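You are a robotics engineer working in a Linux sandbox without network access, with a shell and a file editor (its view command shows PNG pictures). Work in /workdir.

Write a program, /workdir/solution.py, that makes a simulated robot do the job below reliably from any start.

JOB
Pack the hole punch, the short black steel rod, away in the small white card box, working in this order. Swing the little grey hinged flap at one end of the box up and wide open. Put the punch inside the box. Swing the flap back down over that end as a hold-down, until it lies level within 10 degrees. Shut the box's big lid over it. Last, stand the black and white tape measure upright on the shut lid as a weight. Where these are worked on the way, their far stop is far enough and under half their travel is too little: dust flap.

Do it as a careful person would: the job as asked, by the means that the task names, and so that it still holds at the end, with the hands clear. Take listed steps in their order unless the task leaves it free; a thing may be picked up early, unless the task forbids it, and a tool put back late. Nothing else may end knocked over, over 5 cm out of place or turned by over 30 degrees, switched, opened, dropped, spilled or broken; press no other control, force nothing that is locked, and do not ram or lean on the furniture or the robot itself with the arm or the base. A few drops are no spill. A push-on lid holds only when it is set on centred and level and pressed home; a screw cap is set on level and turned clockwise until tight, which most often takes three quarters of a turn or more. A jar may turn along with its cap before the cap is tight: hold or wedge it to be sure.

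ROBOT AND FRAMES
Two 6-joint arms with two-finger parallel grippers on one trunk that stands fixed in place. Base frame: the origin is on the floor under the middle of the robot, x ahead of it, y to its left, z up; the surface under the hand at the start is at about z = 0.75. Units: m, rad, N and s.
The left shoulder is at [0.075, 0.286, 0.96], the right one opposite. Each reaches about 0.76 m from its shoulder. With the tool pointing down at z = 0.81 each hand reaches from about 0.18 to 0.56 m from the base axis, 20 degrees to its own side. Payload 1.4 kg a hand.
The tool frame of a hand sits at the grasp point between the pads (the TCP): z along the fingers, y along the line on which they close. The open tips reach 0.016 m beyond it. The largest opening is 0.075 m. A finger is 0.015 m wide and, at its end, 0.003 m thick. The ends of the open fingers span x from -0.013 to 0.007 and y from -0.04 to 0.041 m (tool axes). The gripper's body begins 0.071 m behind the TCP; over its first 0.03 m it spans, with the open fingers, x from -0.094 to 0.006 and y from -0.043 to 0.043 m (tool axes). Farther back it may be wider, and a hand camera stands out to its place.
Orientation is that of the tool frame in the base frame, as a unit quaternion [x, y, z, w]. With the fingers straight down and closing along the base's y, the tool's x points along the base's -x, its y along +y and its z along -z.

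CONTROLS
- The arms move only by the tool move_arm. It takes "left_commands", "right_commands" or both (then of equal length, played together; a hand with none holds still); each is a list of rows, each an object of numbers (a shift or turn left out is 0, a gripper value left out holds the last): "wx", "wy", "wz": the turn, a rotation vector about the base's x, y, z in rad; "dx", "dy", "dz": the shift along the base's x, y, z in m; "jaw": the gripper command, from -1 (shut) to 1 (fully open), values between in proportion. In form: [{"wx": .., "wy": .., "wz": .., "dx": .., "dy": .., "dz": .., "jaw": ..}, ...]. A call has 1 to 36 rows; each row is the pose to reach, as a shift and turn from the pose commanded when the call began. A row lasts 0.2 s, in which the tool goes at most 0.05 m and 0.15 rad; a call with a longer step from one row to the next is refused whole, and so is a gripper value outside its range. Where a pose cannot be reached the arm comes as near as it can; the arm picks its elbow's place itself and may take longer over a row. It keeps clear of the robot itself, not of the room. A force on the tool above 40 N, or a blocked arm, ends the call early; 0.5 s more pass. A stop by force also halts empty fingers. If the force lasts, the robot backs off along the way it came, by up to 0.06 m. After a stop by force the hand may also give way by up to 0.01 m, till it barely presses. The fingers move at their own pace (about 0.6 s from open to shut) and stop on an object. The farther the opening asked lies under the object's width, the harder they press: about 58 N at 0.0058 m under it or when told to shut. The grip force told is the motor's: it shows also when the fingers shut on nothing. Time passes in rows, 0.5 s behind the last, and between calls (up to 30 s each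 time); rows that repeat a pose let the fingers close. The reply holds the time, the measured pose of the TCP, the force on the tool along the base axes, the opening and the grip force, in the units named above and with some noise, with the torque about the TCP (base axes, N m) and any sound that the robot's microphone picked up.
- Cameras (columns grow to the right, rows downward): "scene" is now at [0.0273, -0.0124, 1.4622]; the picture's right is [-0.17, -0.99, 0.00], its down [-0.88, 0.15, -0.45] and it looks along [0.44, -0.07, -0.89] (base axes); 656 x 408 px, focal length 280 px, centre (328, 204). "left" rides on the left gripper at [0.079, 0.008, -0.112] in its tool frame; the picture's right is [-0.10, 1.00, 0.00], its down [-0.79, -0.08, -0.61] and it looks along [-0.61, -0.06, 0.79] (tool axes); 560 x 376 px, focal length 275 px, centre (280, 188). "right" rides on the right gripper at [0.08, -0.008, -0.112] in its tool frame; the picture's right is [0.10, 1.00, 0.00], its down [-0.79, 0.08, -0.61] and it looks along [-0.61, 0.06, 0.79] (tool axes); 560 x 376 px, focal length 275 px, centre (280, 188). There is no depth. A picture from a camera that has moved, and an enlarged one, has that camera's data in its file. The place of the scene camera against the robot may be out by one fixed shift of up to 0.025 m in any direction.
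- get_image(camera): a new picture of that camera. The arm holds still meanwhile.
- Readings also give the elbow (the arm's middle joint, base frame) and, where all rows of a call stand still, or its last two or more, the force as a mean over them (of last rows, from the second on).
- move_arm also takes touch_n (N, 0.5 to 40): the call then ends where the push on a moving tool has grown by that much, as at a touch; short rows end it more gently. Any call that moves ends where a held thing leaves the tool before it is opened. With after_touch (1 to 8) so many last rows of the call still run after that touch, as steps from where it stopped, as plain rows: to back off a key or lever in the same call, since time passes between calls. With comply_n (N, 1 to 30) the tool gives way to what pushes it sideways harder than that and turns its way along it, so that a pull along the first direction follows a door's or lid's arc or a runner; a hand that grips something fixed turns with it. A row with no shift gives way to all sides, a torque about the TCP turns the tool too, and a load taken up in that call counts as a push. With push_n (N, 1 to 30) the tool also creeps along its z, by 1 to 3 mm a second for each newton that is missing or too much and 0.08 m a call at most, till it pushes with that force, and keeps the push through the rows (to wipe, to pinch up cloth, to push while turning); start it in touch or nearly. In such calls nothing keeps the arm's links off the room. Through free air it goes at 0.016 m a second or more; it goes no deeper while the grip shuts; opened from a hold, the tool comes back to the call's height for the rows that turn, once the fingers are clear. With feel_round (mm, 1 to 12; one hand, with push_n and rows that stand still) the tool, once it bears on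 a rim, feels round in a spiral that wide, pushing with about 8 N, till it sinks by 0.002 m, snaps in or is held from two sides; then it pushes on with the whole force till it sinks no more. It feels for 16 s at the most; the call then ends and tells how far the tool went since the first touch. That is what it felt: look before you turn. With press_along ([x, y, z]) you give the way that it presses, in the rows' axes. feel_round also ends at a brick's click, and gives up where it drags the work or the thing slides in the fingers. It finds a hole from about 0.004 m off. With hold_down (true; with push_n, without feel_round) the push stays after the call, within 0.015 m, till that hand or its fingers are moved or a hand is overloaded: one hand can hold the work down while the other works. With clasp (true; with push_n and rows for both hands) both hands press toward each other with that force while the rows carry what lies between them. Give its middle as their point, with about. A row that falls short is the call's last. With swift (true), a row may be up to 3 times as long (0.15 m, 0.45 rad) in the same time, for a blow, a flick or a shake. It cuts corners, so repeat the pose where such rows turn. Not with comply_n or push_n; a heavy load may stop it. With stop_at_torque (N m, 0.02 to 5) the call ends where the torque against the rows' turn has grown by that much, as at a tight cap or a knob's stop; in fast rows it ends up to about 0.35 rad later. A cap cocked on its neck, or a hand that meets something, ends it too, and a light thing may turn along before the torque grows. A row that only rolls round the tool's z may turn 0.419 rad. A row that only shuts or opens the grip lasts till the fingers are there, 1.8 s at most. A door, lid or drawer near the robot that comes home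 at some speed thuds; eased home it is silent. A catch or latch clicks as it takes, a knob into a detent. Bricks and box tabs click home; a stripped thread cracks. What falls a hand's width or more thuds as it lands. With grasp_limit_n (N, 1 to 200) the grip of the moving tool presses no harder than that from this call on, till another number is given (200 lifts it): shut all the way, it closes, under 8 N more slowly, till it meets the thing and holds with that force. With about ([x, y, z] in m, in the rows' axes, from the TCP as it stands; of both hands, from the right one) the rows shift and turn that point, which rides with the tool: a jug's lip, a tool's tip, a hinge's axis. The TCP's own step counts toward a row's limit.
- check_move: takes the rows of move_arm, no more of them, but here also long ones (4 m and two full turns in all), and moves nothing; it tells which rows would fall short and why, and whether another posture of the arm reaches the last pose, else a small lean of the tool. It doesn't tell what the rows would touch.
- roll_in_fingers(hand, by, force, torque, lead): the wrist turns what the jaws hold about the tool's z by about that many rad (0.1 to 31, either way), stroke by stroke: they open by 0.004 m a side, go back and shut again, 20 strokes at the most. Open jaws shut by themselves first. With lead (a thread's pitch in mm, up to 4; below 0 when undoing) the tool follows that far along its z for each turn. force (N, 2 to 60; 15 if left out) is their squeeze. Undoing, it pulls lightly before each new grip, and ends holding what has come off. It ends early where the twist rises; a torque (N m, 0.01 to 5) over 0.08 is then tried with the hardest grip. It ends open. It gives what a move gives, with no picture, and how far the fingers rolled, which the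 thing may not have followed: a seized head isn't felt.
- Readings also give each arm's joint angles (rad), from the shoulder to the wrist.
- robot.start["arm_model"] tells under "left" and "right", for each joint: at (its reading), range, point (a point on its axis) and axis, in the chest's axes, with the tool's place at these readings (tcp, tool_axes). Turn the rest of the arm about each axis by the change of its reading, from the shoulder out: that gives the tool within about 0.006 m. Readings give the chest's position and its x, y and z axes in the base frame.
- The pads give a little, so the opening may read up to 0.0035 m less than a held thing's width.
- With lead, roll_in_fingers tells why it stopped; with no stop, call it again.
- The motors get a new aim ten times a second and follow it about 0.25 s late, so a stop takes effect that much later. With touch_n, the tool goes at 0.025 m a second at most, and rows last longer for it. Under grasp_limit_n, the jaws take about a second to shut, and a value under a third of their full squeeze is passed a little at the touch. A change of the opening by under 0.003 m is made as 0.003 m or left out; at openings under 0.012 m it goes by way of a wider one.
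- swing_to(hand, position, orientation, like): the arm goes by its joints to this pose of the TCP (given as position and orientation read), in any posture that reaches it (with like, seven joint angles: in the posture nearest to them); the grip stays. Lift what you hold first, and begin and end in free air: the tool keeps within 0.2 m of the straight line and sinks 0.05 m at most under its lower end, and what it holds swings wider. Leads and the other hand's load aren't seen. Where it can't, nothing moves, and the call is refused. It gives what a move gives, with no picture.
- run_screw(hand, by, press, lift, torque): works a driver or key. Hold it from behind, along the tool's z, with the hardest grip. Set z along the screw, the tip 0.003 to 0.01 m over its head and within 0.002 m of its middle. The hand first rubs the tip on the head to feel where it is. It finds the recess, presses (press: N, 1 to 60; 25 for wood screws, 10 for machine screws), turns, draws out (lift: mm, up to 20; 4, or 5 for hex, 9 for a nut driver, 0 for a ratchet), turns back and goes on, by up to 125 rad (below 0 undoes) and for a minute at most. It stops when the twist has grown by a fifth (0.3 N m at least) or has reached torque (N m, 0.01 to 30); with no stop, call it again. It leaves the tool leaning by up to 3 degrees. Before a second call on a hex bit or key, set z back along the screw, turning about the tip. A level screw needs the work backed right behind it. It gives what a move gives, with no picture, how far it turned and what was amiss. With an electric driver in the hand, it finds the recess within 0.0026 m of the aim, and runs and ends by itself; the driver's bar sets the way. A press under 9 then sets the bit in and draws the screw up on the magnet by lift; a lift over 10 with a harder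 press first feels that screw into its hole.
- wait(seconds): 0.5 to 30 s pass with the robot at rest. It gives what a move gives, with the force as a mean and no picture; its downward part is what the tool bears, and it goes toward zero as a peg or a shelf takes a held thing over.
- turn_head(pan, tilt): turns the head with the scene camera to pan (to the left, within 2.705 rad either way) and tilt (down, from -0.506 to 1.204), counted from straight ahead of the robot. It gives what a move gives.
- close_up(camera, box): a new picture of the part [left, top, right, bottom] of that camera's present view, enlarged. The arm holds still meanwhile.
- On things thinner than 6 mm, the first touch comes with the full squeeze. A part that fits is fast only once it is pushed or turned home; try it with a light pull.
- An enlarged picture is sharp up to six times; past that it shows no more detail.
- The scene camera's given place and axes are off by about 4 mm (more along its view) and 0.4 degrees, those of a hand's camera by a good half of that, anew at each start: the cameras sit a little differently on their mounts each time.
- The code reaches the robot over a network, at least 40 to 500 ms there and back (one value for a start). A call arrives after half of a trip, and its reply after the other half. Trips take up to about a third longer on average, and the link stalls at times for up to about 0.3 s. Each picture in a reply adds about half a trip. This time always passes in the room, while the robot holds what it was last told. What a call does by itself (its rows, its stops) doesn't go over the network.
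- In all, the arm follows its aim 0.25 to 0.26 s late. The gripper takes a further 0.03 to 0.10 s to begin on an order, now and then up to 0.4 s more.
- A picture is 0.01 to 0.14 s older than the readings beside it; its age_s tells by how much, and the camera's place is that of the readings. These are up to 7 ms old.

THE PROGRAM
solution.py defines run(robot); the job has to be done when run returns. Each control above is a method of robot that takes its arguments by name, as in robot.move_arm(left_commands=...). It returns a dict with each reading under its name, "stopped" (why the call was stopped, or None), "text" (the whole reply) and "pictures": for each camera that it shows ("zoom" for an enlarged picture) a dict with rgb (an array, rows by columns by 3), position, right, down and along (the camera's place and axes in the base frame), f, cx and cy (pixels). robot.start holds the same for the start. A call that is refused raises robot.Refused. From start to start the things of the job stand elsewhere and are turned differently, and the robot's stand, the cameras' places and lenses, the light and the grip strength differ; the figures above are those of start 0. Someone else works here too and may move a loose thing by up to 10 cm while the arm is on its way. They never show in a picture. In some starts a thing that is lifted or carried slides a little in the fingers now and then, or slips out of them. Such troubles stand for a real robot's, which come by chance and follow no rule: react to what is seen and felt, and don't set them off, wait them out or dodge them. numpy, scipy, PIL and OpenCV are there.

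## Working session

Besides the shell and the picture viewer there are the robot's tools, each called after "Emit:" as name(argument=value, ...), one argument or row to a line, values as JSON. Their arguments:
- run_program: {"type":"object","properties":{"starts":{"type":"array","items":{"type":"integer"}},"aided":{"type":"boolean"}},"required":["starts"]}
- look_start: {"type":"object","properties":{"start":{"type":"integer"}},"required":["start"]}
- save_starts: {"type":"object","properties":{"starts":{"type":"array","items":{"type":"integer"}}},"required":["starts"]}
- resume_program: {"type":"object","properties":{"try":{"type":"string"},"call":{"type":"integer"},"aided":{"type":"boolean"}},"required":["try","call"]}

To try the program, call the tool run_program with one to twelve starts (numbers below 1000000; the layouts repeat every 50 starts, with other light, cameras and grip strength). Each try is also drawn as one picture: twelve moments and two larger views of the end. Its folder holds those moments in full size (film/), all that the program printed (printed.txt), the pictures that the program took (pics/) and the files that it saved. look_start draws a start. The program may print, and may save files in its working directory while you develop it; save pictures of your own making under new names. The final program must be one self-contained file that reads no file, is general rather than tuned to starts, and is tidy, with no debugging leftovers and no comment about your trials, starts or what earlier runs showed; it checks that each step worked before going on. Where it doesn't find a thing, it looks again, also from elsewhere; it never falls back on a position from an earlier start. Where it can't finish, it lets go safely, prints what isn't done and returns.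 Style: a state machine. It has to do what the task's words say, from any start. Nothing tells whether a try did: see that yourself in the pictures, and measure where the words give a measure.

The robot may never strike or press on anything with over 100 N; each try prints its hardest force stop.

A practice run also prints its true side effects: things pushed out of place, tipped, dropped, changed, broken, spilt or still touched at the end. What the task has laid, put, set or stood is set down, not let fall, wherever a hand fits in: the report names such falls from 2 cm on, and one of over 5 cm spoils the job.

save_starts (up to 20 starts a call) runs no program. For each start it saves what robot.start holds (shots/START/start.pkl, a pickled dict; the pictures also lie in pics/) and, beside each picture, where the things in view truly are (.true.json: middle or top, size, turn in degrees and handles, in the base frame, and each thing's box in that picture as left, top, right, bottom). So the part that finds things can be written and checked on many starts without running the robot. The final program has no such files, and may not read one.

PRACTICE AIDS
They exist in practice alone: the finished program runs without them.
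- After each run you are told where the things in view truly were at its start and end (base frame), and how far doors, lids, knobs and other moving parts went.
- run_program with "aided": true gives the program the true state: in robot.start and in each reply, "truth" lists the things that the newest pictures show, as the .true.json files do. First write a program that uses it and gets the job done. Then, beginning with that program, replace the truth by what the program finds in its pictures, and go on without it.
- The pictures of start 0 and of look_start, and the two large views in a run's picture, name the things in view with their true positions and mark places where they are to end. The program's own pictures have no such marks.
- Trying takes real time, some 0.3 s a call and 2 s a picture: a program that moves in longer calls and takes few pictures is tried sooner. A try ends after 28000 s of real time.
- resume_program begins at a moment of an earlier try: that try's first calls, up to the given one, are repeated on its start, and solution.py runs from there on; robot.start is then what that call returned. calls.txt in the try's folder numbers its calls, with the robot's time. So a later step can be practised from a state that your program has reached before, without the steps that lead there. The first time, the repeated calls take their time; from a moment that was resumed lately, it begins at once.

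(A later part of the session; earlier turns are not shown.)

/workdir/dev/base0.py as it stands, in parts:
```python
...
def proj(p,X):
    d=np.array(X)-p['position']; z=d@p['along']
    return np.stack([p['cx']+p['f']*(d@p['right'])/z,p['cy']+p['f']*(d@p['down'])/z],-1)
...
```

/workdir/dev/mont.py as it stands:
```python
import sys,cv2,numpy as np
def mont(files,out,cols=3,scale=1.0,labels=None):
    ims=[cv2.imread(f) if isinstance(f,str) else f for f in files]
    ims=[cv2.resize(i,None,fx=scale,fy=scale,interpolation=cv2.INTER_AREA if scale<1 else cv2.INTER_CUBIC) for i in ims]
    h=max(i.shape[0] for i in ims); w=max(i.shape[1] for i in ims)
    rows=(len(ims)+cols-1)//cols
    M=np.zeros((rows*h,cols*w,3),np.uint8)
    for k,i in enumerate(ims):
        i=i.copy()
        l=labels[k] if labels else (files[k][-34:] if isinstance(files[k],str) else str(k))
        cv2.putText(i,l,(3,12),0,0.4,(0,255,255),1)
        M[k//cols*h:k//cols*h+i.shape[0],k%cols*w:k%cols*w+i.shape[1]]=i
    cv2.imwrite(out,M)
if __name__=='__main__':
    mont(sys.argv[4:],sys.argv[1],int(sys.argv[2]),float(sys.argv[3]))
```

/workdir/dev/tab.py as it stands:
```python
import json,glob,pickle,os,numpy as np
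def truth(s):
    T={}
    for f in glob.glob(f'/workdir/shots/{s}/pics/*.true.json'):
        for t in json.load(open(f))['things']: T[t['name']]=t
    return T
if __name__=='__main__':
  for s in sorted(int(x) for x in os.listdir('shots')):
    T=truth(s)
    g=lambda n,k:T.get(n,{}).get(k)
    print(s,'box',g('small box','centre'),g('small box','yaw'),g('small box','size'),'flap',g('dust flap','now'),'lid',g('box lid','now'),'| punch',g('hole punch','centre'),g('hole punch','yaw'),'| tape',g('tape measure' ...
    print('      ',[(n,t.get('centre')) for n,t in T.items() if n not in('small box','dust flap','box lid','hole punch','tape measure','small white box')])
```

Emit:
run_program(
  starts=[3,9,26],
  aided=true,
)

```text
start 3: the program ran to its end; ended at 24 s after 23 calls; force stops 0; side effects: none; picture: runs/006_start3/film.png
truly, at the start (base frame, m): dust flap middle [0.48, -0.026, 0.812], turned to -0.0 degrees (shut -5.0, open 130.0); hole punch middle [0.382, -0.177, 0.756], turned 0.0 degrees; small white box top [0.481, 0.028, 0.753], turned -94.0 degrees; box lid middle [0.545, 0.024, 0.86], turned to 110.0 degrees (shut 0.0, open 150.0); tape measure middle [0.466, 0.428, 0.783], turned 136.0 degrees; small box middle [0.481, 0.028, 0.781], turned -94.0 degrees; wrist strap tab middle [0.55, 0.107, 0.753], turned -90.0 degrees; marking pen middle [0.313, 0.45, 0.755], turned -90.0 degrees; new wrist strap middle [0.55, -0.016, 0.752]; polish sponge middle [0.555, -0.29, 0.766]
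truly, at the end (base frame, m): dust flap middle [0.48, -0.026, 0.812], turned to -0.0 degrees (shut -5.0, open 130.0); hole punch middle [0.382, -0.177, 0.756], turned 0.0 degrees; small white box top [0.481, 0.028, 0.753], turned -94.0 degrees; box lid middle [0.545, 0.024, 0.86], turned to 110.0 degrees (shut 0.0, open 150.0); tape measure middle [0.466, 0.428, 0.783], turned 136.0 degrees; small box middle [0.481, 0.028, 0.781], turned -94.0 degrees; wrist strap tab middle [0.55, 0.107, 0.753], turned -90.0 degrees; strap end middle [0.55, 0.074, 0.752], turned to 0.0 degrees (shut -70.0, open 70.0); ring tab middle [0.694, 0.26, 0.753], turned 10.0 degrees; leather blank middle [0.713, 0.226, 0.751], turned -90.0 degrees; marking pen middle [0.313, 0.45, 0.755], turned -90.0 degrees; new wrist strap middle [0.55, -0.016, 0.752]; wax lump middle [0.675, 0.449, 0.78], turned -90.0 degrees; strapless pouch middle [0.588, 0.558, 0.776], turned -87.0 degrees; pouch mouth middle [0.595, 0.558, 0.793], turned to -0.0 degrees (shut 0.0, open 26.0); cobbler hammer middle [0.725, 0.383, 0.781], turned -103.0 degrees
truly, parts that move: dust flap turns from -5 (shut) to 130 (open) degrees: -0 at the start, -0 to -0 on the way, -0 at the end; box lid turns from 0 (shut) to 150 (open) degrees: 110 at the start, 110 to 110 on the way, 110 at the end; pouch mouth turns from 0 (shut) to 26 (open) degrees: -0 at the start, -0 to -0 on the way, -0 at the end; zip slider slides from 0 (shut) to 127 (open) mm: 0 at the start, 0 to 0 on the way, 0 at the end; strap end turns from -70 (shut) to 70 (open) degrees: 0 at the start, 0 to 0 on the way, 0 at the end
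1 left cmd [0.2  0.52 1.  ] err [-3.2 -1.8 -0.6] [0.1 0.3 0.2] F [-1.5, -2.6, -1.0] gap 0.0749 0.2 q [-0.988, 0.113, 0.0, 1.628, 1.401, 1.576, -0.112] None {}
2 right cmd [ 0.22 -0.42  1.  ] err [-1.6  2.4 -2.6] [-0.5  0.5 -0. ] F [-1.2, 2.1, -2.6] gap 0.0749 0.1 q [-0.611, -0.115, 0.0, 1.864, 1.395, 1.581, -0.086] None {}
10 left cmd [0.406 0.428 0.95 ] err [0.  0.8 4.2] [-0.  -0.5  0.6] F [1.3, 1.8, 2.8] gap 0.0749 0.1 q [-0.48, -0.143, 0.0, 2.265, 0.195, 1.215, -0.312] None {}
11 left cmd [0.386 0.428 0.84 ] err [3.2 0.5 4.9] [ 0.3 -0.4  0.4] F [-0.4, -0.7, 1.6] gap 0.0749 0.1 q [-0.506, 0.075, 0.0, 2.576, -0.326, 1.196, -0.337] None {}
13 left cmd [0.406 0.428 0.87 ] err [-0.3  0.3  0.7] [-0.3 -0.7  0.3] F [-2.4, -0.6, 0.2] gap 0.0749 0.1 q [-0.375, 0.295, 0.0, 1.927, 0.585, 1.438, -0.347] None {}
15 left cmd [0.466 0.428 0.88 ] err [-0.5  0.9  1.8] [-0.2 -0.7  0.2] F [-6.1, -2.0, -1.4] gap 0.0749 0.1 q [-0.283, 0.822, 0.0, 1.058, 1.251, 1.564, -0.279] None {}
17 left cmd [0.466 0.428 0.97 ] err [ 13.5   3.8 -24.2] [ 0.8 -4.2  0.2] F [-14.0, -4.2, -5.8] gap 0.0749 0.0 q [-0.279, 0.84, 0.0, 0.761, 1.464, 1.564, -0.276] None {'left hand out of reach, approached as far as the arm can': 'row 3 (row 3: joint 4 at its end (1 is at the shoulder); short by 0.025 m and 0.0 rad)'}
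18 left cmd [0.451 0.028 0.97 ] err [ 13.7  89.4 -24.4] [-1.9 -4.5 -0.1] F [-7.8, 3.5, -4.3] gap 0.0749 0.1 q [0.384, 0.843, 0.0, 0.757, 1.456, 1.567, 0.384] None {'left hand out of reach, approached as far as the arm can': 'row 9 (row 9: joint 4 at its end (1 is at the shoulder); short by 0.026 m and 0.0 rad)'}
20 left cmd [0.411 0.028 0.88 ] err [  3.1  94.3 -26.7] [-0.3 -0.5 -0.3] F [5.1, -1.8, 0.3] gap 0.0749 0.1 q [0.483, 0.422, 0.0, 1.822, 0.574, 1.728, 0.452] None {}
22 left cmd [0.451 0.128 0.88 ] err [  0.   97.1 -24.5] [-0.6 -0.4  0.2] F [-3.9, -0.6, 1.3] gap 0.0749 0.0 q [0.15, 0.48, 0.0, 1.716, 0.764, 1.257, -1.04] None {}

start 9: the program ran to its end; ended at 32 s after 23 calls; force stops 0; side effects: none; picture: runs/006_start9/film.png
truly, at the start (base frame, m): dust flap middle [0.423, -0.083, 0.812], turned to -0.0 degrees (shut -5.0, open 130.0); hole punch middle [0.382, -0.277, 0.756], turned 0.0 degrees; small white box top [0.381, -0.048, 0.753], turned -42.0 degrees; box lid middle [0.424, 0.0, 0.86], turned to 110.0 degrees (shut 0.0, open 150.0); tape measure middle [0.48, 0.235, 0.783], turned -1.0 degrees; small box middle [0.381, -0.048, 0.781], turned -42.0 degrees; new wrist strap middle [0.55, -0.116, 0.752]; marking pen middle [0.313, 0.35, 0.755], turned -90.0 degrees; strap end middle [0.55, -0.026, 0.752], turned to 0.0 degrees (shut -70.0, open 70.0); polish sponge middle [0.555, -0.39, 0.766]
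truly, at the end (base frame, m): dust flap middle [0.463, -0.141, 0.812], turned to -0.0 degrees (shut -5.0, open 130.0); hole punch middle [0.382, -0.277, 0.756], turned 0.0 degrees; small white box top [0.415, -0.116, 0.753], turned -30.0 degrees; box lid middle [0.448, -0.06, 0.86], turned to 110.0 degrees (shut 0.0, open 150.0); tape measure middle [0.48, 0.235, 0.783], turned -1.0 degrees; small box middle [0.415, -0.116, 0.781], turned -30.0 degrees; wrist strap tab middle [0.55, 0.007, 0.753], turned -90.0 degrees; strap end middle [0.55, -0.026, 0.752], turned to 0.0 degrees (shut -70.0, open 70.0); new wrist strap middle [0.55, -0.116, 0.752]; marking pen middle [0.313, 0.35, 0.755], turned -90.0 degrees; polish sponge middle [0.555, -0.39, 0.766]; strapless pouch middle [0.588, 0.458, 0.776], turned -87.0 degrees
truly, parts that move: dust flap turns from -5 (shut) to 130 (open) degrees: -0 at the start, -0 to -0 on the way, -0 at the end; box lid turns from 0 (shut) to 150 (open) degrees: 110 at the start, 110 to 110 on the way, 110 at the end; strap end turns from -70 (shut) to 70 (open) degrees: 0 at the start, 0 to 0 on the way, 0 at the end; pouch mouth turns from 0 (shut) to 26 (open) degrees: -0 at the start, -0 to -0 on the way, -0 at the end
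1 left cmd [0.2  0.52 1.  ] err [-1.3 -4.6  0.2] [ 0.1  0.3 -0.1] F [-2.1, -4.4, -2.6] gap 0.0752 0.0 q [-0.977, 0.108, 0.0, 1.63, 1.403, 1.576, -0.106] None {}
2 right cmd [ 0.22 -0.42  1.  ] err [-1.5  2.4  0.3] [ 0.1  0.6 -0.3] F [-1.6, 1.9, -2.1] gap 0.0752 0.1 q [-0.614, -0.108, 0.0, 1.848, 1.41, 1.574, -0.087] None {}
10 left cmd [0.42  0.235 0.95 ] err [-0.4 -1.9  5. ] [-0.6 -0.2  0.1] F [-0.3, 0.2, 1.4] gap 0.0752 0.2 q [0.248, -0.185, 0.0, 2.304, 0.161, 1.756, 0.169] None {}
11 left cmd [0.4   0.235 0.84 ] err [3.7 1.  4.3] [-0.4 -0.3  0.1] F [-0.6, 0.5, 2.8] gap 0.0752 0.1 q [0.253, 0.044, 0.0, 2.628, -0.391, 1.763, 0.171] None {}
13 left cmd [0.42  0.235 0.87 ] err [-0.8  1.3  1.3] [-0.  -0.2  0.1] F [-0.4, -0.2, 0.3] gap 0.0752 0.0 q [0.183, 0.279, 0.0, 1.946, 0.569, 1.634, 0.175] None {}
15 left cmd [0.48  0.235 0.88 ] err [ 1.4 -1.9  6.3] [ 0.3 -0.6  0.2] F [-6.0, -0.5, 0.7] gap 0.0752 0.0 q [0.145, 0.834, 0.0, 1.018, 1.279, 1.58, 0.15] None {}
17 left cmd [0.48  0.235 0.97 ] err [ -2.3  -1.1 -27.1] [ 0.5 -0.1  0.2] F [-0.7, 0.2, -0.6] gap 0.0752 0.1 q [0.145, 0.855, 0.0, 0.757, 1.529, 1.58, 0.148] None {'left hand out of reach, approached as far as the arm can': 'row 3 (row 3: joint 4 at its end (1 is at the shoulder); short by 0.027 m and 0.0 rad)'}
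18 left cmd [ 0.351 -0.048  0.97 ] err [  9.3  30.4 -26.4] [-0.5 -0.2 -0.3] F [-5.2, 5.0, -2.4] gap 0.0752 0.0 q [0.744, 0.859, 0.0, 0.749, 1.527, 1.567, 0.738] None {'left hand out of reach, approached as far as the arm can': 'row 8 (row 8: joint 4 at its end (1 is at the shoulder); short by 0.03 m and 0.0 rad)'}
20 left cmd [ 0.311 -0.048  0.88 ] err [ 11.   29.7 -29.9] [-0.2 -0.  -0. ] F [3.1, -3.1, -0.4] gap 0.0752 0.0 q [0.911, 0.522, 0.0, 1.677, 0.719, 1.841, 0.88] None {}
22 left cmd [0.351 0.052 0.88 ] err [ 13.9  26.5 -29.9] [-0.4  0.   0.2] F [2.6, -1.9, -0.3] gap 0.0752 0.1 q [0.602, 0.377, 0.0, 1.899, 0.574, 1.367, -0.586] None {}

start 26: the program ran to its end; ended at 30 s after 23 calls; force stops 0; side effects: none; picture: runs/006_start26/film.png
truly, at the start (base frame, m): dust flap middle [0.377, -0.012, 0.812], turned to -0.0 degrees (shut -5.0, open 130.0); hole punch middle [0.382, -0.177, 0.756], turned 0.0 degrees; small white box top [0.415, 0.027, 0.753], turned -136.0 degrees; box lid middle [0.459, -0.019, 0.86], turned to 110.0 degrees (shut 0.0, open 150.0); tape measure middle [0.47, 0.282, 0.783], turned 117.0 degrees; small box middle [0.415, 0.027, 0.781], turned -136.0 degrees; new wrist strap middle [0.55, -0.016, 0.752]; wrist strap tab middle [0.55, 0.107, 0.753], turned -90.0 degrees; strap end middle [0.55, 0.074, 0.752], turned to 0.0 degrees (shut -70.0, open 70.0); polish sponge middle [0.555, -0.29, 0.766]; marking pen middle [0.313, 0.45, 0.755], turned -90.0 degrees
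truly, at the end (base frame, m): dust flap middle [0.377, -0.012, 0.812], turned to -0.0 degrees (shut -5.0, open 130.0); hole punch middle [0.382, -0.177, 0.756], turned 0.0 degrees; small white box top [0.415, 0.027, 0.753], turned -136.0 degrees; box lid middle [0.459, -0.019, 0.86], turned to 110.0 degrees (shut 0.0, open 150.0); tape measure middle [0.47, 0.282, 0.783], turned 117.0 degrees; small box middle [0.415, 0.027, 0.781], turned -136.0 degrees; wrist strap tab middle [0.55, 0.107, 0.753], turned -90.0 degrees; strap end middle [0.55, 0.074, 0.752], turned to 0.0 degrees (shut -70.0, open 70.0); new wrist strap middle [0.55, -0.016, 0.752]; marking pen middle [0.313, 0.45, 0.755], turned -90.0 degrees; ring tab middle [0.694, 0.26, 0.753], turned 10.0 degrees; polish sponge middle [0.555, -0.29, 0.766]
truly, parts that move: dust flap turns from -5 (shut) to 130 (open) degrees: -0 at the start, -0 to -0 on the way, -0 at the end; box lid turns from 0 (shut) to 150 (open) degrees: 110 at the start, 110 to 110 on the way, 110 at the end; strap end turns from -70 (shut) to 70 (open) degrees: 0 at the start, 0 to 0 on the way, 0 at the end; pouch mouth turns from 0 (shut) to 26 (open) degrees: -0 at the start, -0 to -0 on the way, -0 at the end
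1 left cmd [0.2  0.52 1.  ] err [-2.8 -2.9 -1.5] [0.2 0.2 0.1] F [-2.4, -3.2, -2.3] gap 0.075 0.0 q [-0.984, 0.11, 0.0, 1.637, 1.395, 1.576, -0.11] None {}
2 right cmd [ 0.22 -0.42  1.  ] err [ 0.5  0.5 -1. ] [-0.1  0.4 -0.3] F [-1.1, 2.3, -3.7] gap 0.075 0.0 q [-0.616, -0.101, 0.0, 1.847, 1.401, 1.576, -0.089] None {}
10 left cmd [0.41  0.282 0.95 ] err [ 1.3 -0.3  2.5] [-0.4 -0.2 -0.2] F [-0.2, 0.8, 1.1] gap 0.075 0.2 q [0.068, -0.25, 0.0, 2.365, 0.15, 1.616, 0.047] None {}
11 left cmd [0.39  0.282 0.84 ] err [1.1 1.6 3.2] [-0.4 -0.3 -0. ] F [0.3, 1.2, 2.6] gap 0.075 0.1 q [0.066, -0.026, 0.0, 2.71, -0.419, 1.618, 0.045] None {}
13 left cmd [0.41  0.282 0.87 ] err [-1.9  0.9  0. ] [ 0.2 -0.4 -0.1] F [-3.9, -0.5, -0.2] gap 0.075 0.1 q [0.054, 0.22, 0.0, 2.028, 0.538, 1.593, 0.047] None {}
15 left cmd [0.47  0.282 0.88 ] err [-1.  -0.4  1.3] [ 0.2 -0.1  0.2] F [-6.5, -0.1, -0.6] gap 0.075 0.1 q [0.042, 0.763, 0.0, 1.166, 1.213, 1.574, 0.045] None {}
17 left cmd [0.47  0.282 0.97 ] err [ -1.2   0.7 -12.3] [ 0.1 -0.1  0.3] F [10.5, -1.6, 3.3] gap 0.075 0.1 q [0.038, 0.778, 0.0, 0.833, 1.529, 1.573, 0.044] None {'left hand out of reach, approached as far as the arm can': 'row 3 (row 3: joint 4 at its end (1 is at the shoulder); short by 0.01 m and 0.0 rad)'}
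18 left cmd [0.385 0.027 0.97 ] err [ 1.8  8.9 -7.9] [-0.7 -0.6 -0.3] F [4.0, -3.4, 2.8] gap 0.075 0.1 q [0.618, 0.78, 0.0, 0.812, 1.534, 1.566, 0.613] None {'left hand out of reach, approached as far as the arm can': 'row 7 (row 7: joint 4 at its end (1 is at the shoulder); short by 0.01 m and 0.0 rad)'}
20 left cmd [0.345 0.027 0.88 ] err [  2.3   6.7 -14.3] [-0.3 -0.3 -0.3] F [4.6, -4.0, 0.0] gap 0.075 0.1 q [0.775, 0.412, 0.0, 1.78, 0.688, 1.812, 0.738] None {}
22 left cmd [0.385 0.127 0.88 ] err [  0.7  10.7 -11. ] [-0.6 -0.2  0. ] F [-3.5, 1.2, -0.9] gap 0.075 0.1 q [0.429, 0.312, 0.0, 1.904, 0.667, 1.318, -0.759] None {}
```

```bash
cd /workdir; python3 dev/mont.py dev/m1.png 3 1 runs/006_start9/pics/{004_scene,005_zoom,007_zoom,012_left,014_left,016_left,019_left,021_left,023_left}.png;python3 dev/mont.py dev/m2.png 3 1 runs/006_start26/pics/{004_scene,005_zoom,007_zoom,012_left,014_left,016_left,019_left,021_left,023_left}.png
python3 -c "
import pickle
for i,(n,kw,r) in enumerate(pickle.load(open('runs/006_start9/log.pkl','rb'))):
    print(i,n,r.get('clock'),[t['centre'] for t in r.get('truth',[]) if t['name']=='small box'])
"
```

```text
0 start 0.0 [[0.381, -0.048, 0.781]]
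1 move_arm 3.3 [[0.381, -0.048, 0.781]]
2 move_arm 5.8 [[0.381, -0.048, 0.781]]
3 turn_head 7.4 [[0.381, -0.048, 0.781]]
4 get_image None [[0.381, -0.048, 0.781]]
5 close_up None [[0.381, -0.048, 0.781]]
6 close_up None [[0.381, -0.048, 0.781]]
7 close_up None [[0.381, -0.048, 0.781]]
8 close_up None [[0.381, -0.048, 0.781]]
9 close_up None [[0.381, -0.048, 0.781]]
10 move_arm 14.1 [[0.381, -0.048, 0.781]]
11 move_arm 15.8 [[0.381, -0.048, 0.781]]
12 get_image None [[0.381, -0.048, 0.781]]
13 move_arm 18.6 [[0.381, -0.048, 0.781]]
14 get_image None [[0.381, -0.048, 0.781]]
15 move_arm 20.9 [[0.381, -0.048, 0.781]]
16 get_image None [[0.381, -0.048, 0.781]]
17 move_arm 23.0 [[0.381, -0.048, 0.781]]
18 move_arm 25.6 [[0.381, -0.048, 0.781]]
19 get_image None [[0.381, -0.048, 0.781]]
20 move_arm 27.9 [[0.407, -0.1, 0.781]]
21 get_image None [[0.415, -0.116, 0.781]]
22 move_arm 31.6 [[0.415, -0.116, 0.781]]
23 get_image None [[0.415, -0.116, 0.781]][ WARN:0@0.008] global loadsave.cpp:275 findDecoder imread_('runs/006_start9/pics/004_scene.png'): can't open/read file: check file path/integrity
[ WARN:0@0.008] global loadsave.cpp:275 findDecoder imread_('runs/006_start9/pics/005_zoom.png'): can't open/read file: check file path/integrity
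[ WARN:0@0.016] global loadsave.cpp:275 findDecoder imread_('runs/006_start9/pics/012_left.png'): can't open/read file: check file path/integrity
[ WARN:0@0.034] global loadsave.cpp:275 findDecoder imread_('runs/006_start9/pics/021_left.png'): can't open/read file: check file path/integrity
[ WARN:0@0.034] global loadsave.cpp:275 findDecoder imread_('runs/006_start9/pics/023_left.png'): can't open/read file: check file path/integrity
Traceback (most recent call last):
  File "/workdir/dev/mont.py", line 15, in <module>
    mont(sys.argv[4:],sys.argv[1],int(sys.argv[2]),float(sys.argv[3]))
    ~~~~^^^^^^^^^^^^^^^^^^^^^^^^^^^^^^^^^^^^^^^^^^^^^^^^^^^^^^^^^^^^^^
  File "/workdir/dev/mont.py", line 4, in mont
    ims=[cv2.resize(i,None,fx=scale,fy=scale,interpolation=cv2.INTER_AREA if scale<1 else cv2.INTER_CUBIC) for i in ims]
         ~~~~~~~~~~^^^^^^^^^^^^^^^^^^^^^^^^^^^^^^^^^^^^^^^^^^^^^^^^^^^^^^^^^^^^^^^^^^^^^^^^^^^^^^^^^^^^^^^
cv2.error: OpenCV(4.12.0) /io/opencv/modules/imgproc/src/resize.cpp:4208: error: (-215:Assertion failed) !ssize.empty() in function 'resize'

[ WARN:0@0.007] global loadsave.cpp:275 findDecoder imread_('runs/006_start26/pics/004_scene.png'): can't open/read file: check file path/integrity
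[ WARN:0@0.007] global loadsave.cpp:275 findDecoder imread_('runs/006_start26/pics/005_zoom.png'): can't open/read file: check file path/integrity
[ WARN:0@0.014] global loadsave.cpp:275 findDecoder imread_('runs/006_start26/pics/012_left.png'): can't open/read file: check file path/integrity
[ WARN:0@0.032] global loadsave.cpp:275 findDecoder imread_('runs/006_start26/pics/021_left.png'): can't open/read file: check file path/integrity
[ WARN:0@0.032] global loadsave.cpp:275 findDecoder imread_('runs/006_start26/pics/023_left.png'): can't open/read file: check file path/integrity
Traceback (most recent call last):
  File "/workdir/dev/mont.py", line 15, in <module>
    mont(sys.argv[4:],sys.argv[1],int(sys.argv[2]),float(sys.argv[3]))
    ~~~~^^^^^^^^^^^^^^^^^^^^^^^^^^^^^^^^^^^^^^^^^^^^^^^^^^^^^^^^^^^^^^
  File "/workdir/dev/mont.py", line 4, in mont
    ims=[cv2.resize(i,None,fx=scale,fy=scale,interpolation=cv2.INTER_AREA if scale<1 else cv2.INTER_CUBIC) for i in ims]
         ~~~~~~~~~~^^^^^^^^^^^^^^^^^^^^^^^^^^^^^^^^^^^^^^^^^^^^^^^^^^^^^^^^^^^^^^^^^^^^^^^^^^^^^^^^^^^^^^^
cv2.error: OpenCV(4.12.0) /io/opencv/modules/imgproc/src/resize.cpp:4208: error: (-215:Assertion failed) !ssize.empty() in function 'resize'
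```

View /workdir/dev/m1.png

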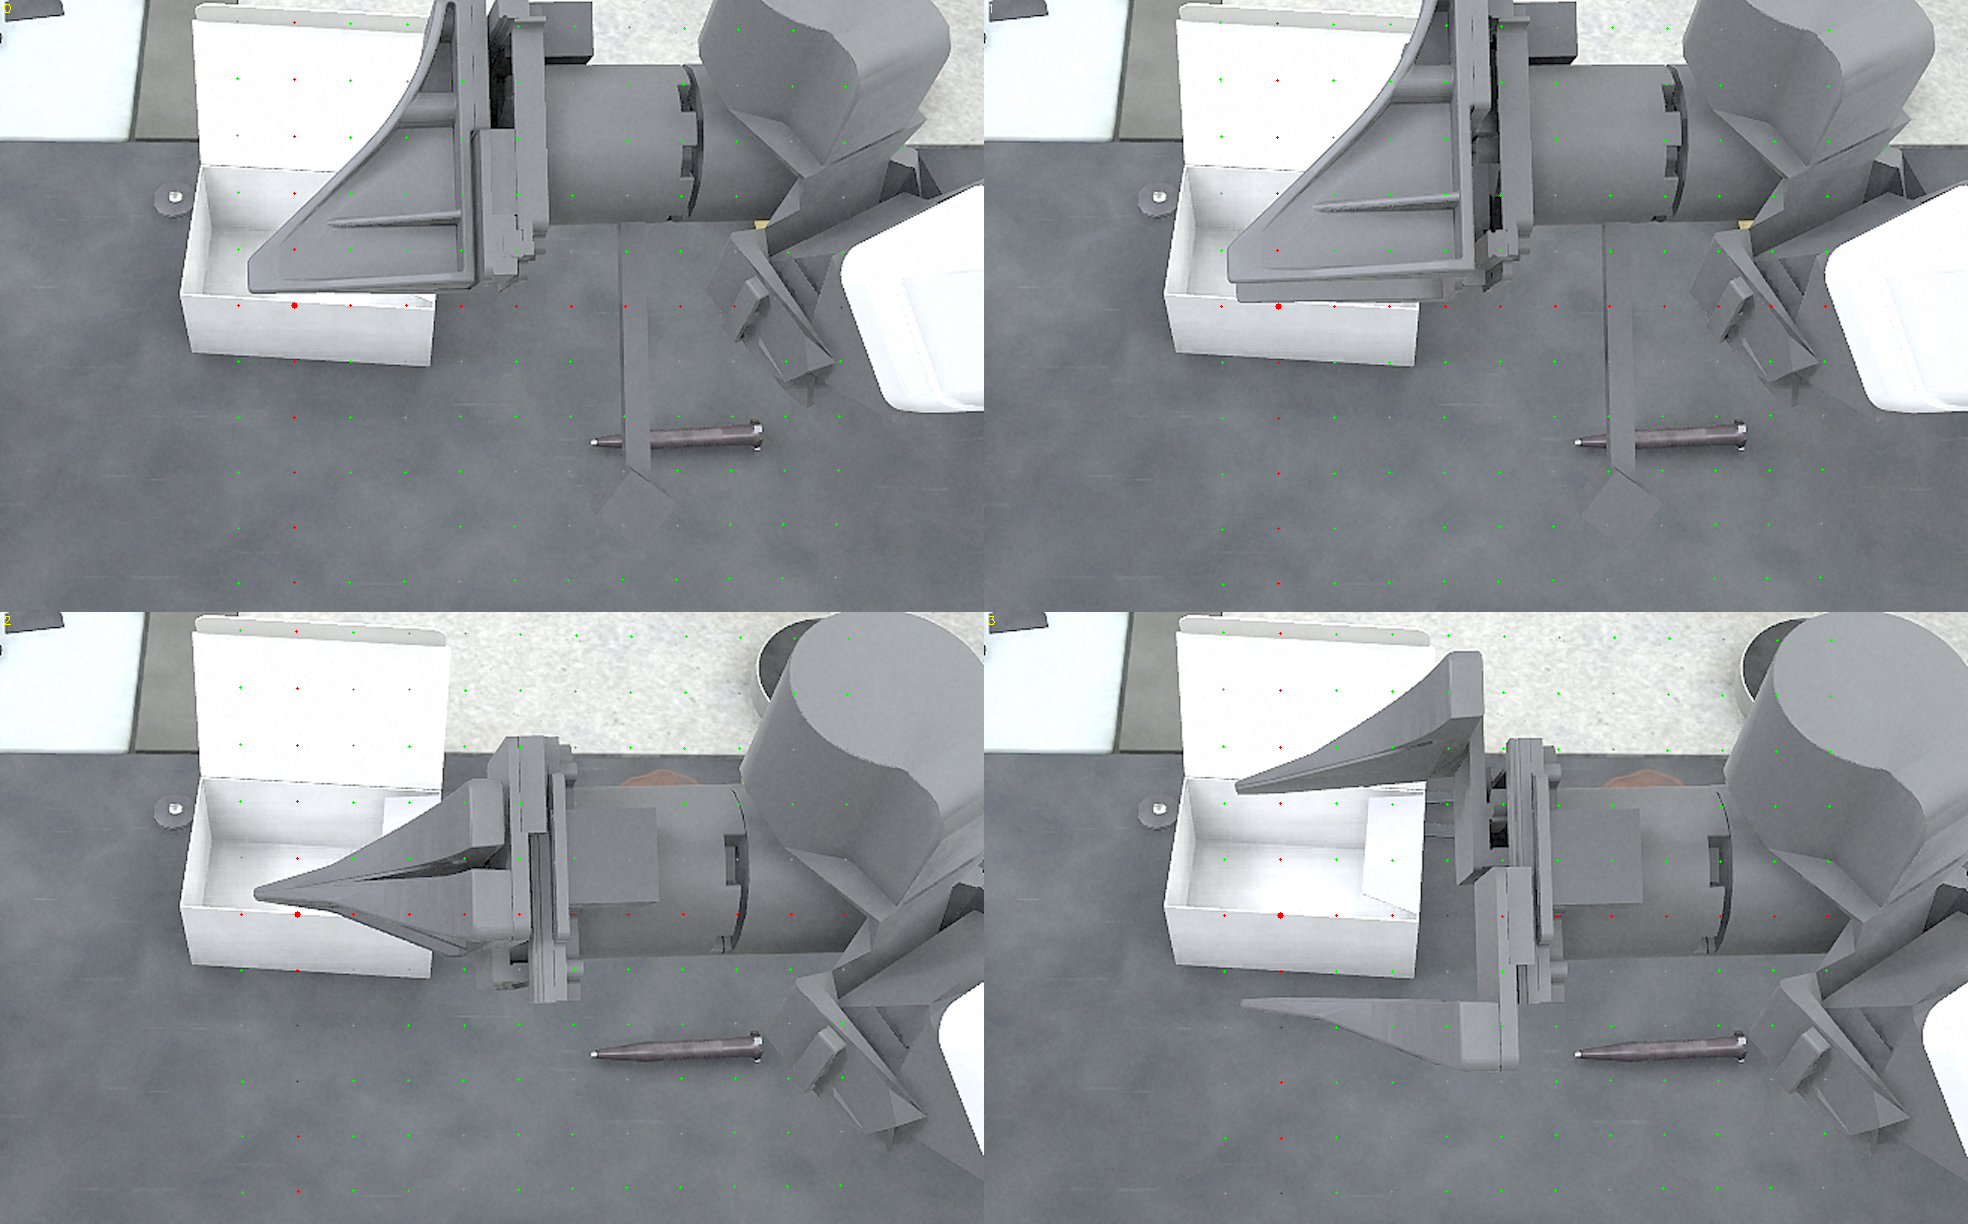

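View /workdir/dev/m2.png

```text
The path /workdir/dev/m2.png does not exist. Please provide a valid path.
```

```bash
cd /workdir; ls runs/006_start9/pics | grep png | tr '\n' ' '; cat > dev/lv.py <<'E'
import sys,pickle; sys.path.insert(0,'/workdir/dev')
from mont import mont
run,out,cols,scale=sys.argv[1:5]
L=pickle.load(open(f'/workdir/runs/{run}/log.pkl','rb'))
idx=[int(a) for a in sys.argv[5:]] or [i for i,(n,k,r) in enumerate(L) if i and r.get('pictures')]
mont([list(L[i][2]['pictures'].values())[0]['rgb'][...,::-1] for i in idx],out,int(cols),float(scale),[f'{i}' for i in idx])
E
rm dev/m1.png; python3 dev/lv.py 006_start9 dev/m1.png 3 0.9 4 5 7 12 14 16 19 21 23
```

```text
000_left.png 000_right.png 000_scene.png 005_scene.png 006_zoom.png 007_zoom.png 008_zoom.png 009_zoom.png 010_zoom.png 014_left.png 016_left.png 019_left.png 022_left.png 025_left.png 028_left.png 
```

View /workdir/dev/m1.png

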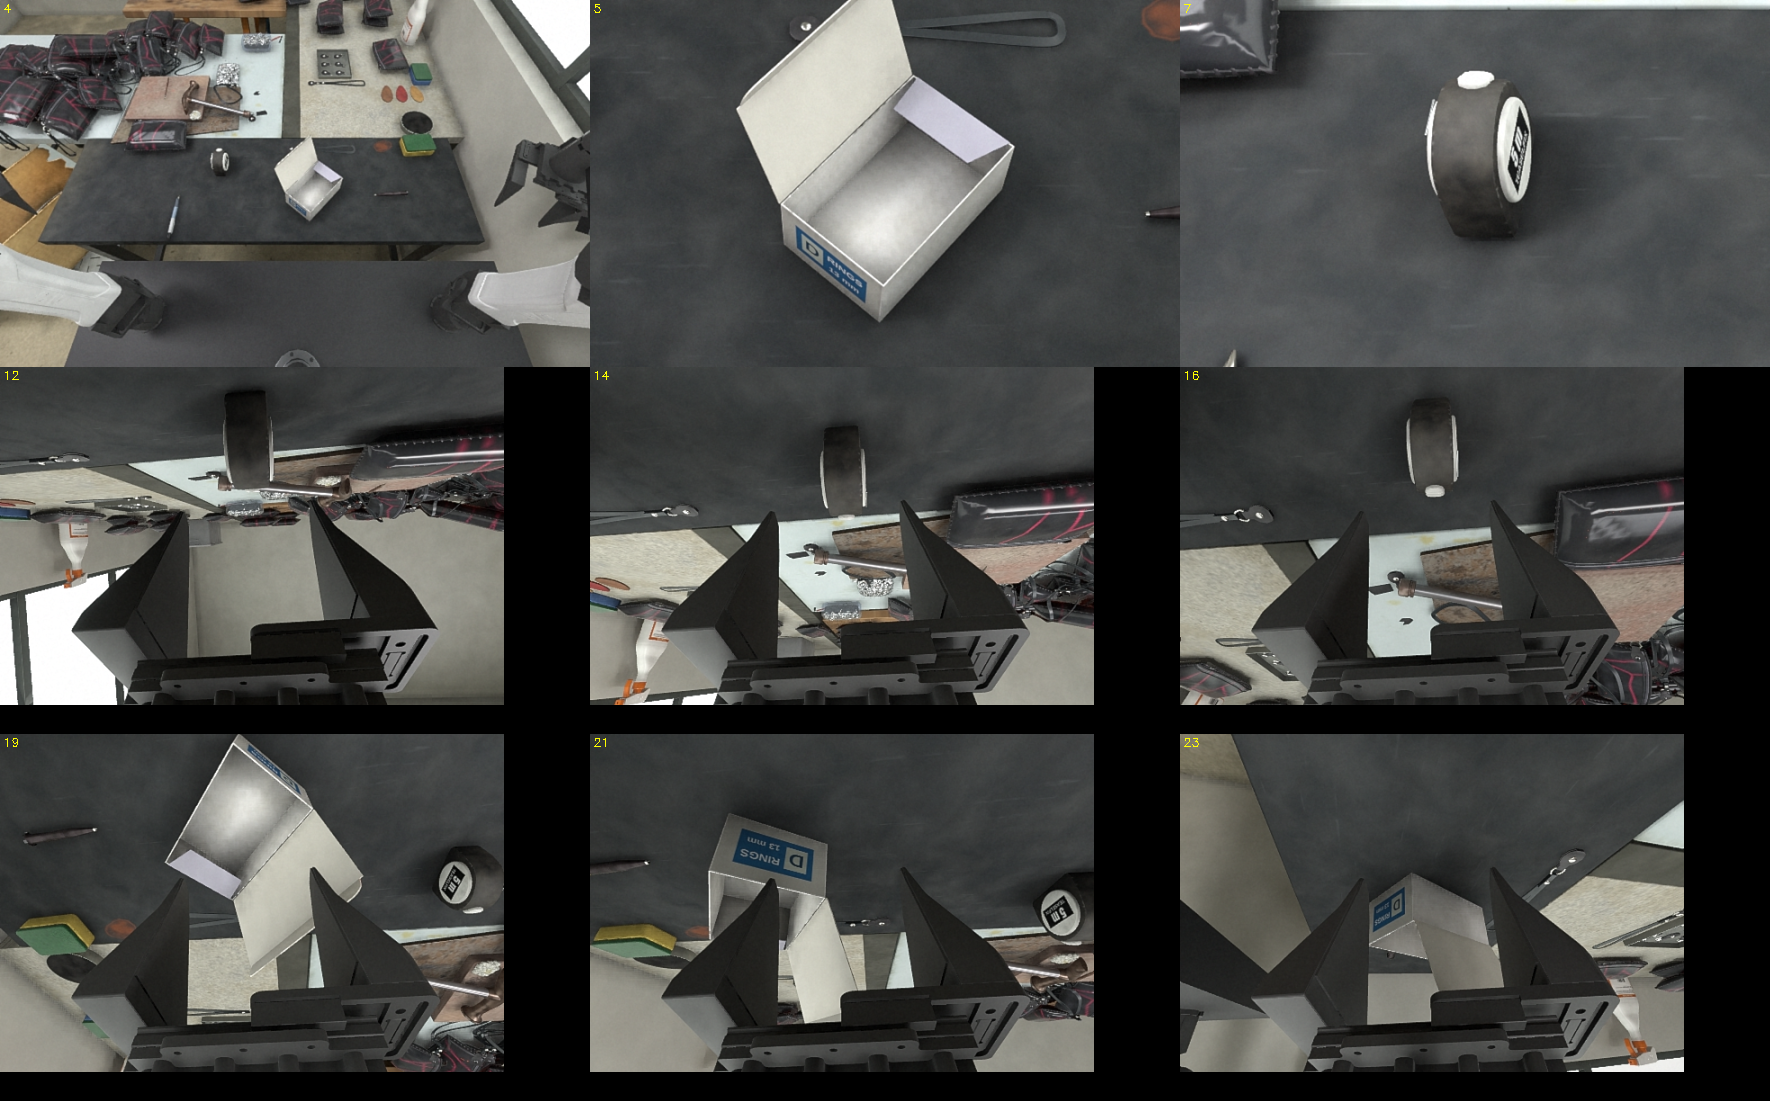

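```bash
cd /workdir; cat > dev/meas.py <<'E'
import sys; sys.path.insert(0,'dev')
from base0 import *
from mont import mont
ims=[]
for run,i,bx in (('006_start9',5,(150,0,490,370)),('006_start26',5,(150,20,500,390)),('006_start3',5,(170,20,510,390))):
    L=pickle.load(open(f'runs/{run}/log.pkl','rb'))
    p=list(L[i][2]['pictures'].values())[0]
    im=p['rgb'][bx[1]:bx[3],bx[0]:bx[2],::-1]
    ims.append(im)
    if run=='006_start3': print([t for t in L[i][2]['truth'] if t['name'] in('dust flap','box lid','small box')])
mont(ims,'dev/m1.png',3,1.85)
E
python3 dev/meas.py; python3 - <<'E'
import sys; sys.path.insert(0,'/workdir/dev')
from tab import *
A=[]
for s in range(38):
    T=truth(s); c=np.array(T['small box']['centre']); a=np.radians(T['small box']['yaw']); c[2]=0.75
    R=np.array([[np.cos(a),-np.sin(a),0],[np.sin(a),np.cos(a),0],[0,0,1]])
    A.append([(np.array(v)-c)@R for v in (T['dust flap']['centre'],T['dust flap']['pivot'],T['box lid']['centre'],T['box lid']['pivot'],T['box lid']['handles'][0])])
print((np.mean(A,0)*1000).round(1),(np.std(A,0)*1000).round(1))
E
```

```text
[{'name': 'dust flap', 'centre': [0.48, -0.026, 0.812], 'moves': 'turns', 'axis': [1.0, -0.06, 0.0], 'pivot': [0.477, -0.042, 0.812], 'now': -0.0, 'shut_open': [-5.0, 130.0]}, {'name': 'box lid', 'centre': [0.545, 0.024, 0.86], 'handles': [[0.556, 0.023, 0.897]], 'moves': 'turns', 'axis': [0.06, 1.0, 0.0], 'pivot': [0.526, 0.025, 0.812], 'now': 110.0, 'shut_open': [0.0, 150.0]}, {'name': 'small box', 'centre': [0.481, 0.028, 0.781], 'size': [0.14, 0.09, 0.062], 'yaw': -94.0, 'tilt': 0, 'foot_top_z': [0.75, 0.812]}]
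[[ 5.41e+01  2.20e+00  6.20e+01]
 [ 7.01e+01  2.00e-01  6.20e+01]
 [-1.00e-01  6.41e+01  1.10e+02]
 [-0.00e+00  4.50e+01  6.20e+01]
 [-0.00e+00  7.56e+01  1.47e+02]] [[0.3 0.4 0. ]
 [0.3 0.4 0. ]
 [0.4 0.3 0. ]
 [0.4 0.3 0. ]
 [0.5 0.3 0. ]]
```

View /workdir/dev/m1.png

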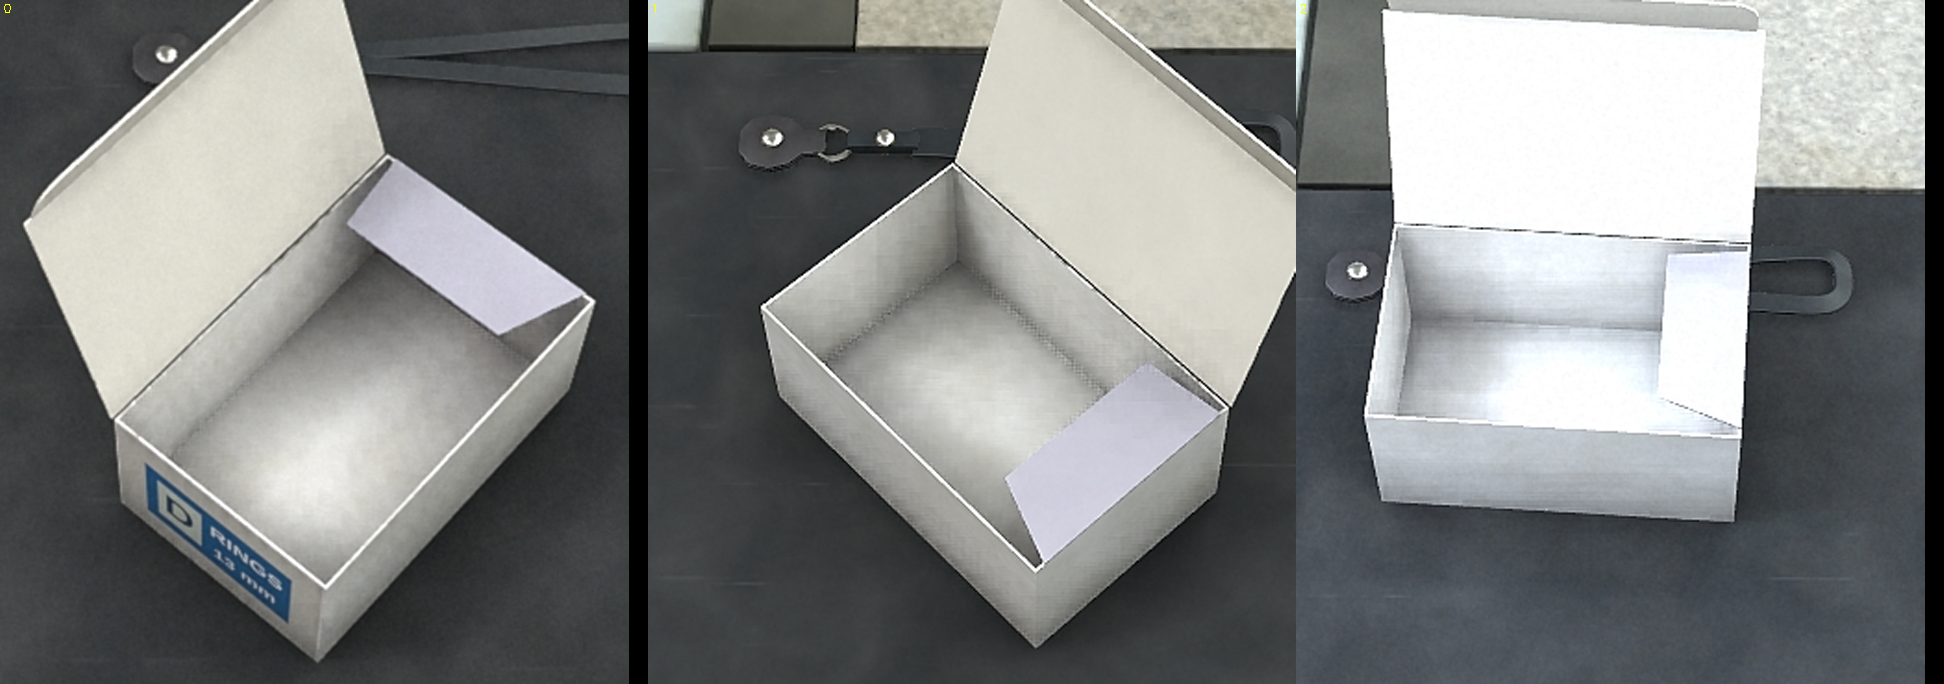

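```bash
cd /workdir; cat > dev/meas2.py <<'E'
import sys; sys.path.insert(0,'dev')
from base0 import *
from scipy.optimize import least_squares
W=648
D={'006_start9':((150,0),0,{'A':(116,419),'B':(389,155),'C':(595,300),'D':(324,590),'a':(121,501),'d':(318,661),'c':(570,389),'f1':(347,223),'f2':(499,335),'f3':(584,293),'f0':(395,162),'l0':(24,224)}),
'006_start26':((150,20),W,{'A':(954,164),'B':(1229,408),'C':(1036,572),'D':(761,307),'d':(779,396),'c':(1036,648),'b':(1218,492),'f1':(1148,362),'f2':(1005,478),'f3':(1045,565),'f0':(1220,413)}),
'006_start3':((170,20),2*W,{'A':(1395,226),'B':(1751,244),'C':(1742,436),'D':(1365,416),'d':(1382,500),'c':(1734,521),'f1':(1668,254),'f2':(1659,397),'f3':(1742,428),'l0':(1383,10),'l1':(1765,30),'p1':(1745,5)})}
M={'A':(-70,45,62),'B':(70,45,62),'C':(70,-45,62),'D':(-70,-45,62),'a':(-70,45,0),'b':(70,45,0),'c':(70,-45,0),'d':(-70,-45,0)}
for run,(o,ox,pts) in D.items():
    L=pickle.load(open(f'runs/{run}/log.pkl','rb')); p=L[5][2]['pictures']['zoom']
    t=[t for t in L[5][2]['truth'] if t['name']=='small box'][0]
    uv={k:(np.array(v)-[ox,0]+.5)/1.85+o for k,v in pts.items()}
    ks=[k for k in uv if k in M]
    def res(x): return (proj(p,Rot.from_euler('z',x[3]).apply(np.array([M[k] for k in ks])/1000)+x[:3])-[uv[k] for k in ks]).ravel()
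    x0=np.r_[t['centre'][:2],0.75,np.radians(t['yaw'])]
    s=least_squares(res,x0); x=s.x; print(run,((x-x0)*[1000,1000,1000,57.3]).round(1),np.abs(s.fun).max().round(2))
    R=Rot.from_euler('z',x[3]); C=R.inv().apply(p['position']-x[:3])
    for k in uv:
        if k in M: continue
        d=R.inv().apply(p['along']+p['right']*(uv[k][0]-p['cx'])/p['f']+p['down']*(uv[k][1]-p['cy'])/p['f'])
        if k[0]=='f': X=C+d*(0.062-C[2])/d[2]; print(' ',k,(X*1000).round(1))
        else:
            n=np.array([0,.9397,-.342]); X=C+d*((np.array([0,.045,.062])-C)@n)/(d@n); print(' ',k,(X*1000).round(1),np.hypot(X[1]-.045,X[2]-.062).round(4))
E
python3 dev/meas2.py;  python3 dev/lv.py 006_start26 dev/m1.png 3 1 7 12 14 16 19 23;  python3 dev/lv.py 006_start3 dev/m2.png 3 1 7 12 14
```

```text
006_start9 [ 9.2 -6.2 22.6  0.1] 1.42
  f1 [38.4 37.3 62. ]
  f2 [ 38.1 -28.8  62. ]
  f3 [ 70.1 -40.1  62. ]
  f0 [69.  41.1 62. ]
  l0 [-71.9  76.3 148. ] 0.0915
006_start26 [ 0.9 -4.3 13.3 -0.6] 0.89
  f1 [38.3 37.6 62. ]
  f2 [ 37.6 -28.5  62. ]
  f3 [ 70.1 -40.7  62. ]
  f0 [69.3 41.3 62. ]
006_start3 [ 9.7 10.2 15.   0.3] 1.04
  f1 [38.  37.6 62. ]
  f2 [ 38.9 -29.4  62. ]
  f3 [ 70.5 -41.1  62. ]
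  l0 [-68.9  76.2 147.8] 0.0913
  l1 [ 70.7  76.  147.2] 0.0907
  p1 [ 63.   79.2 156. ] 0.1
```

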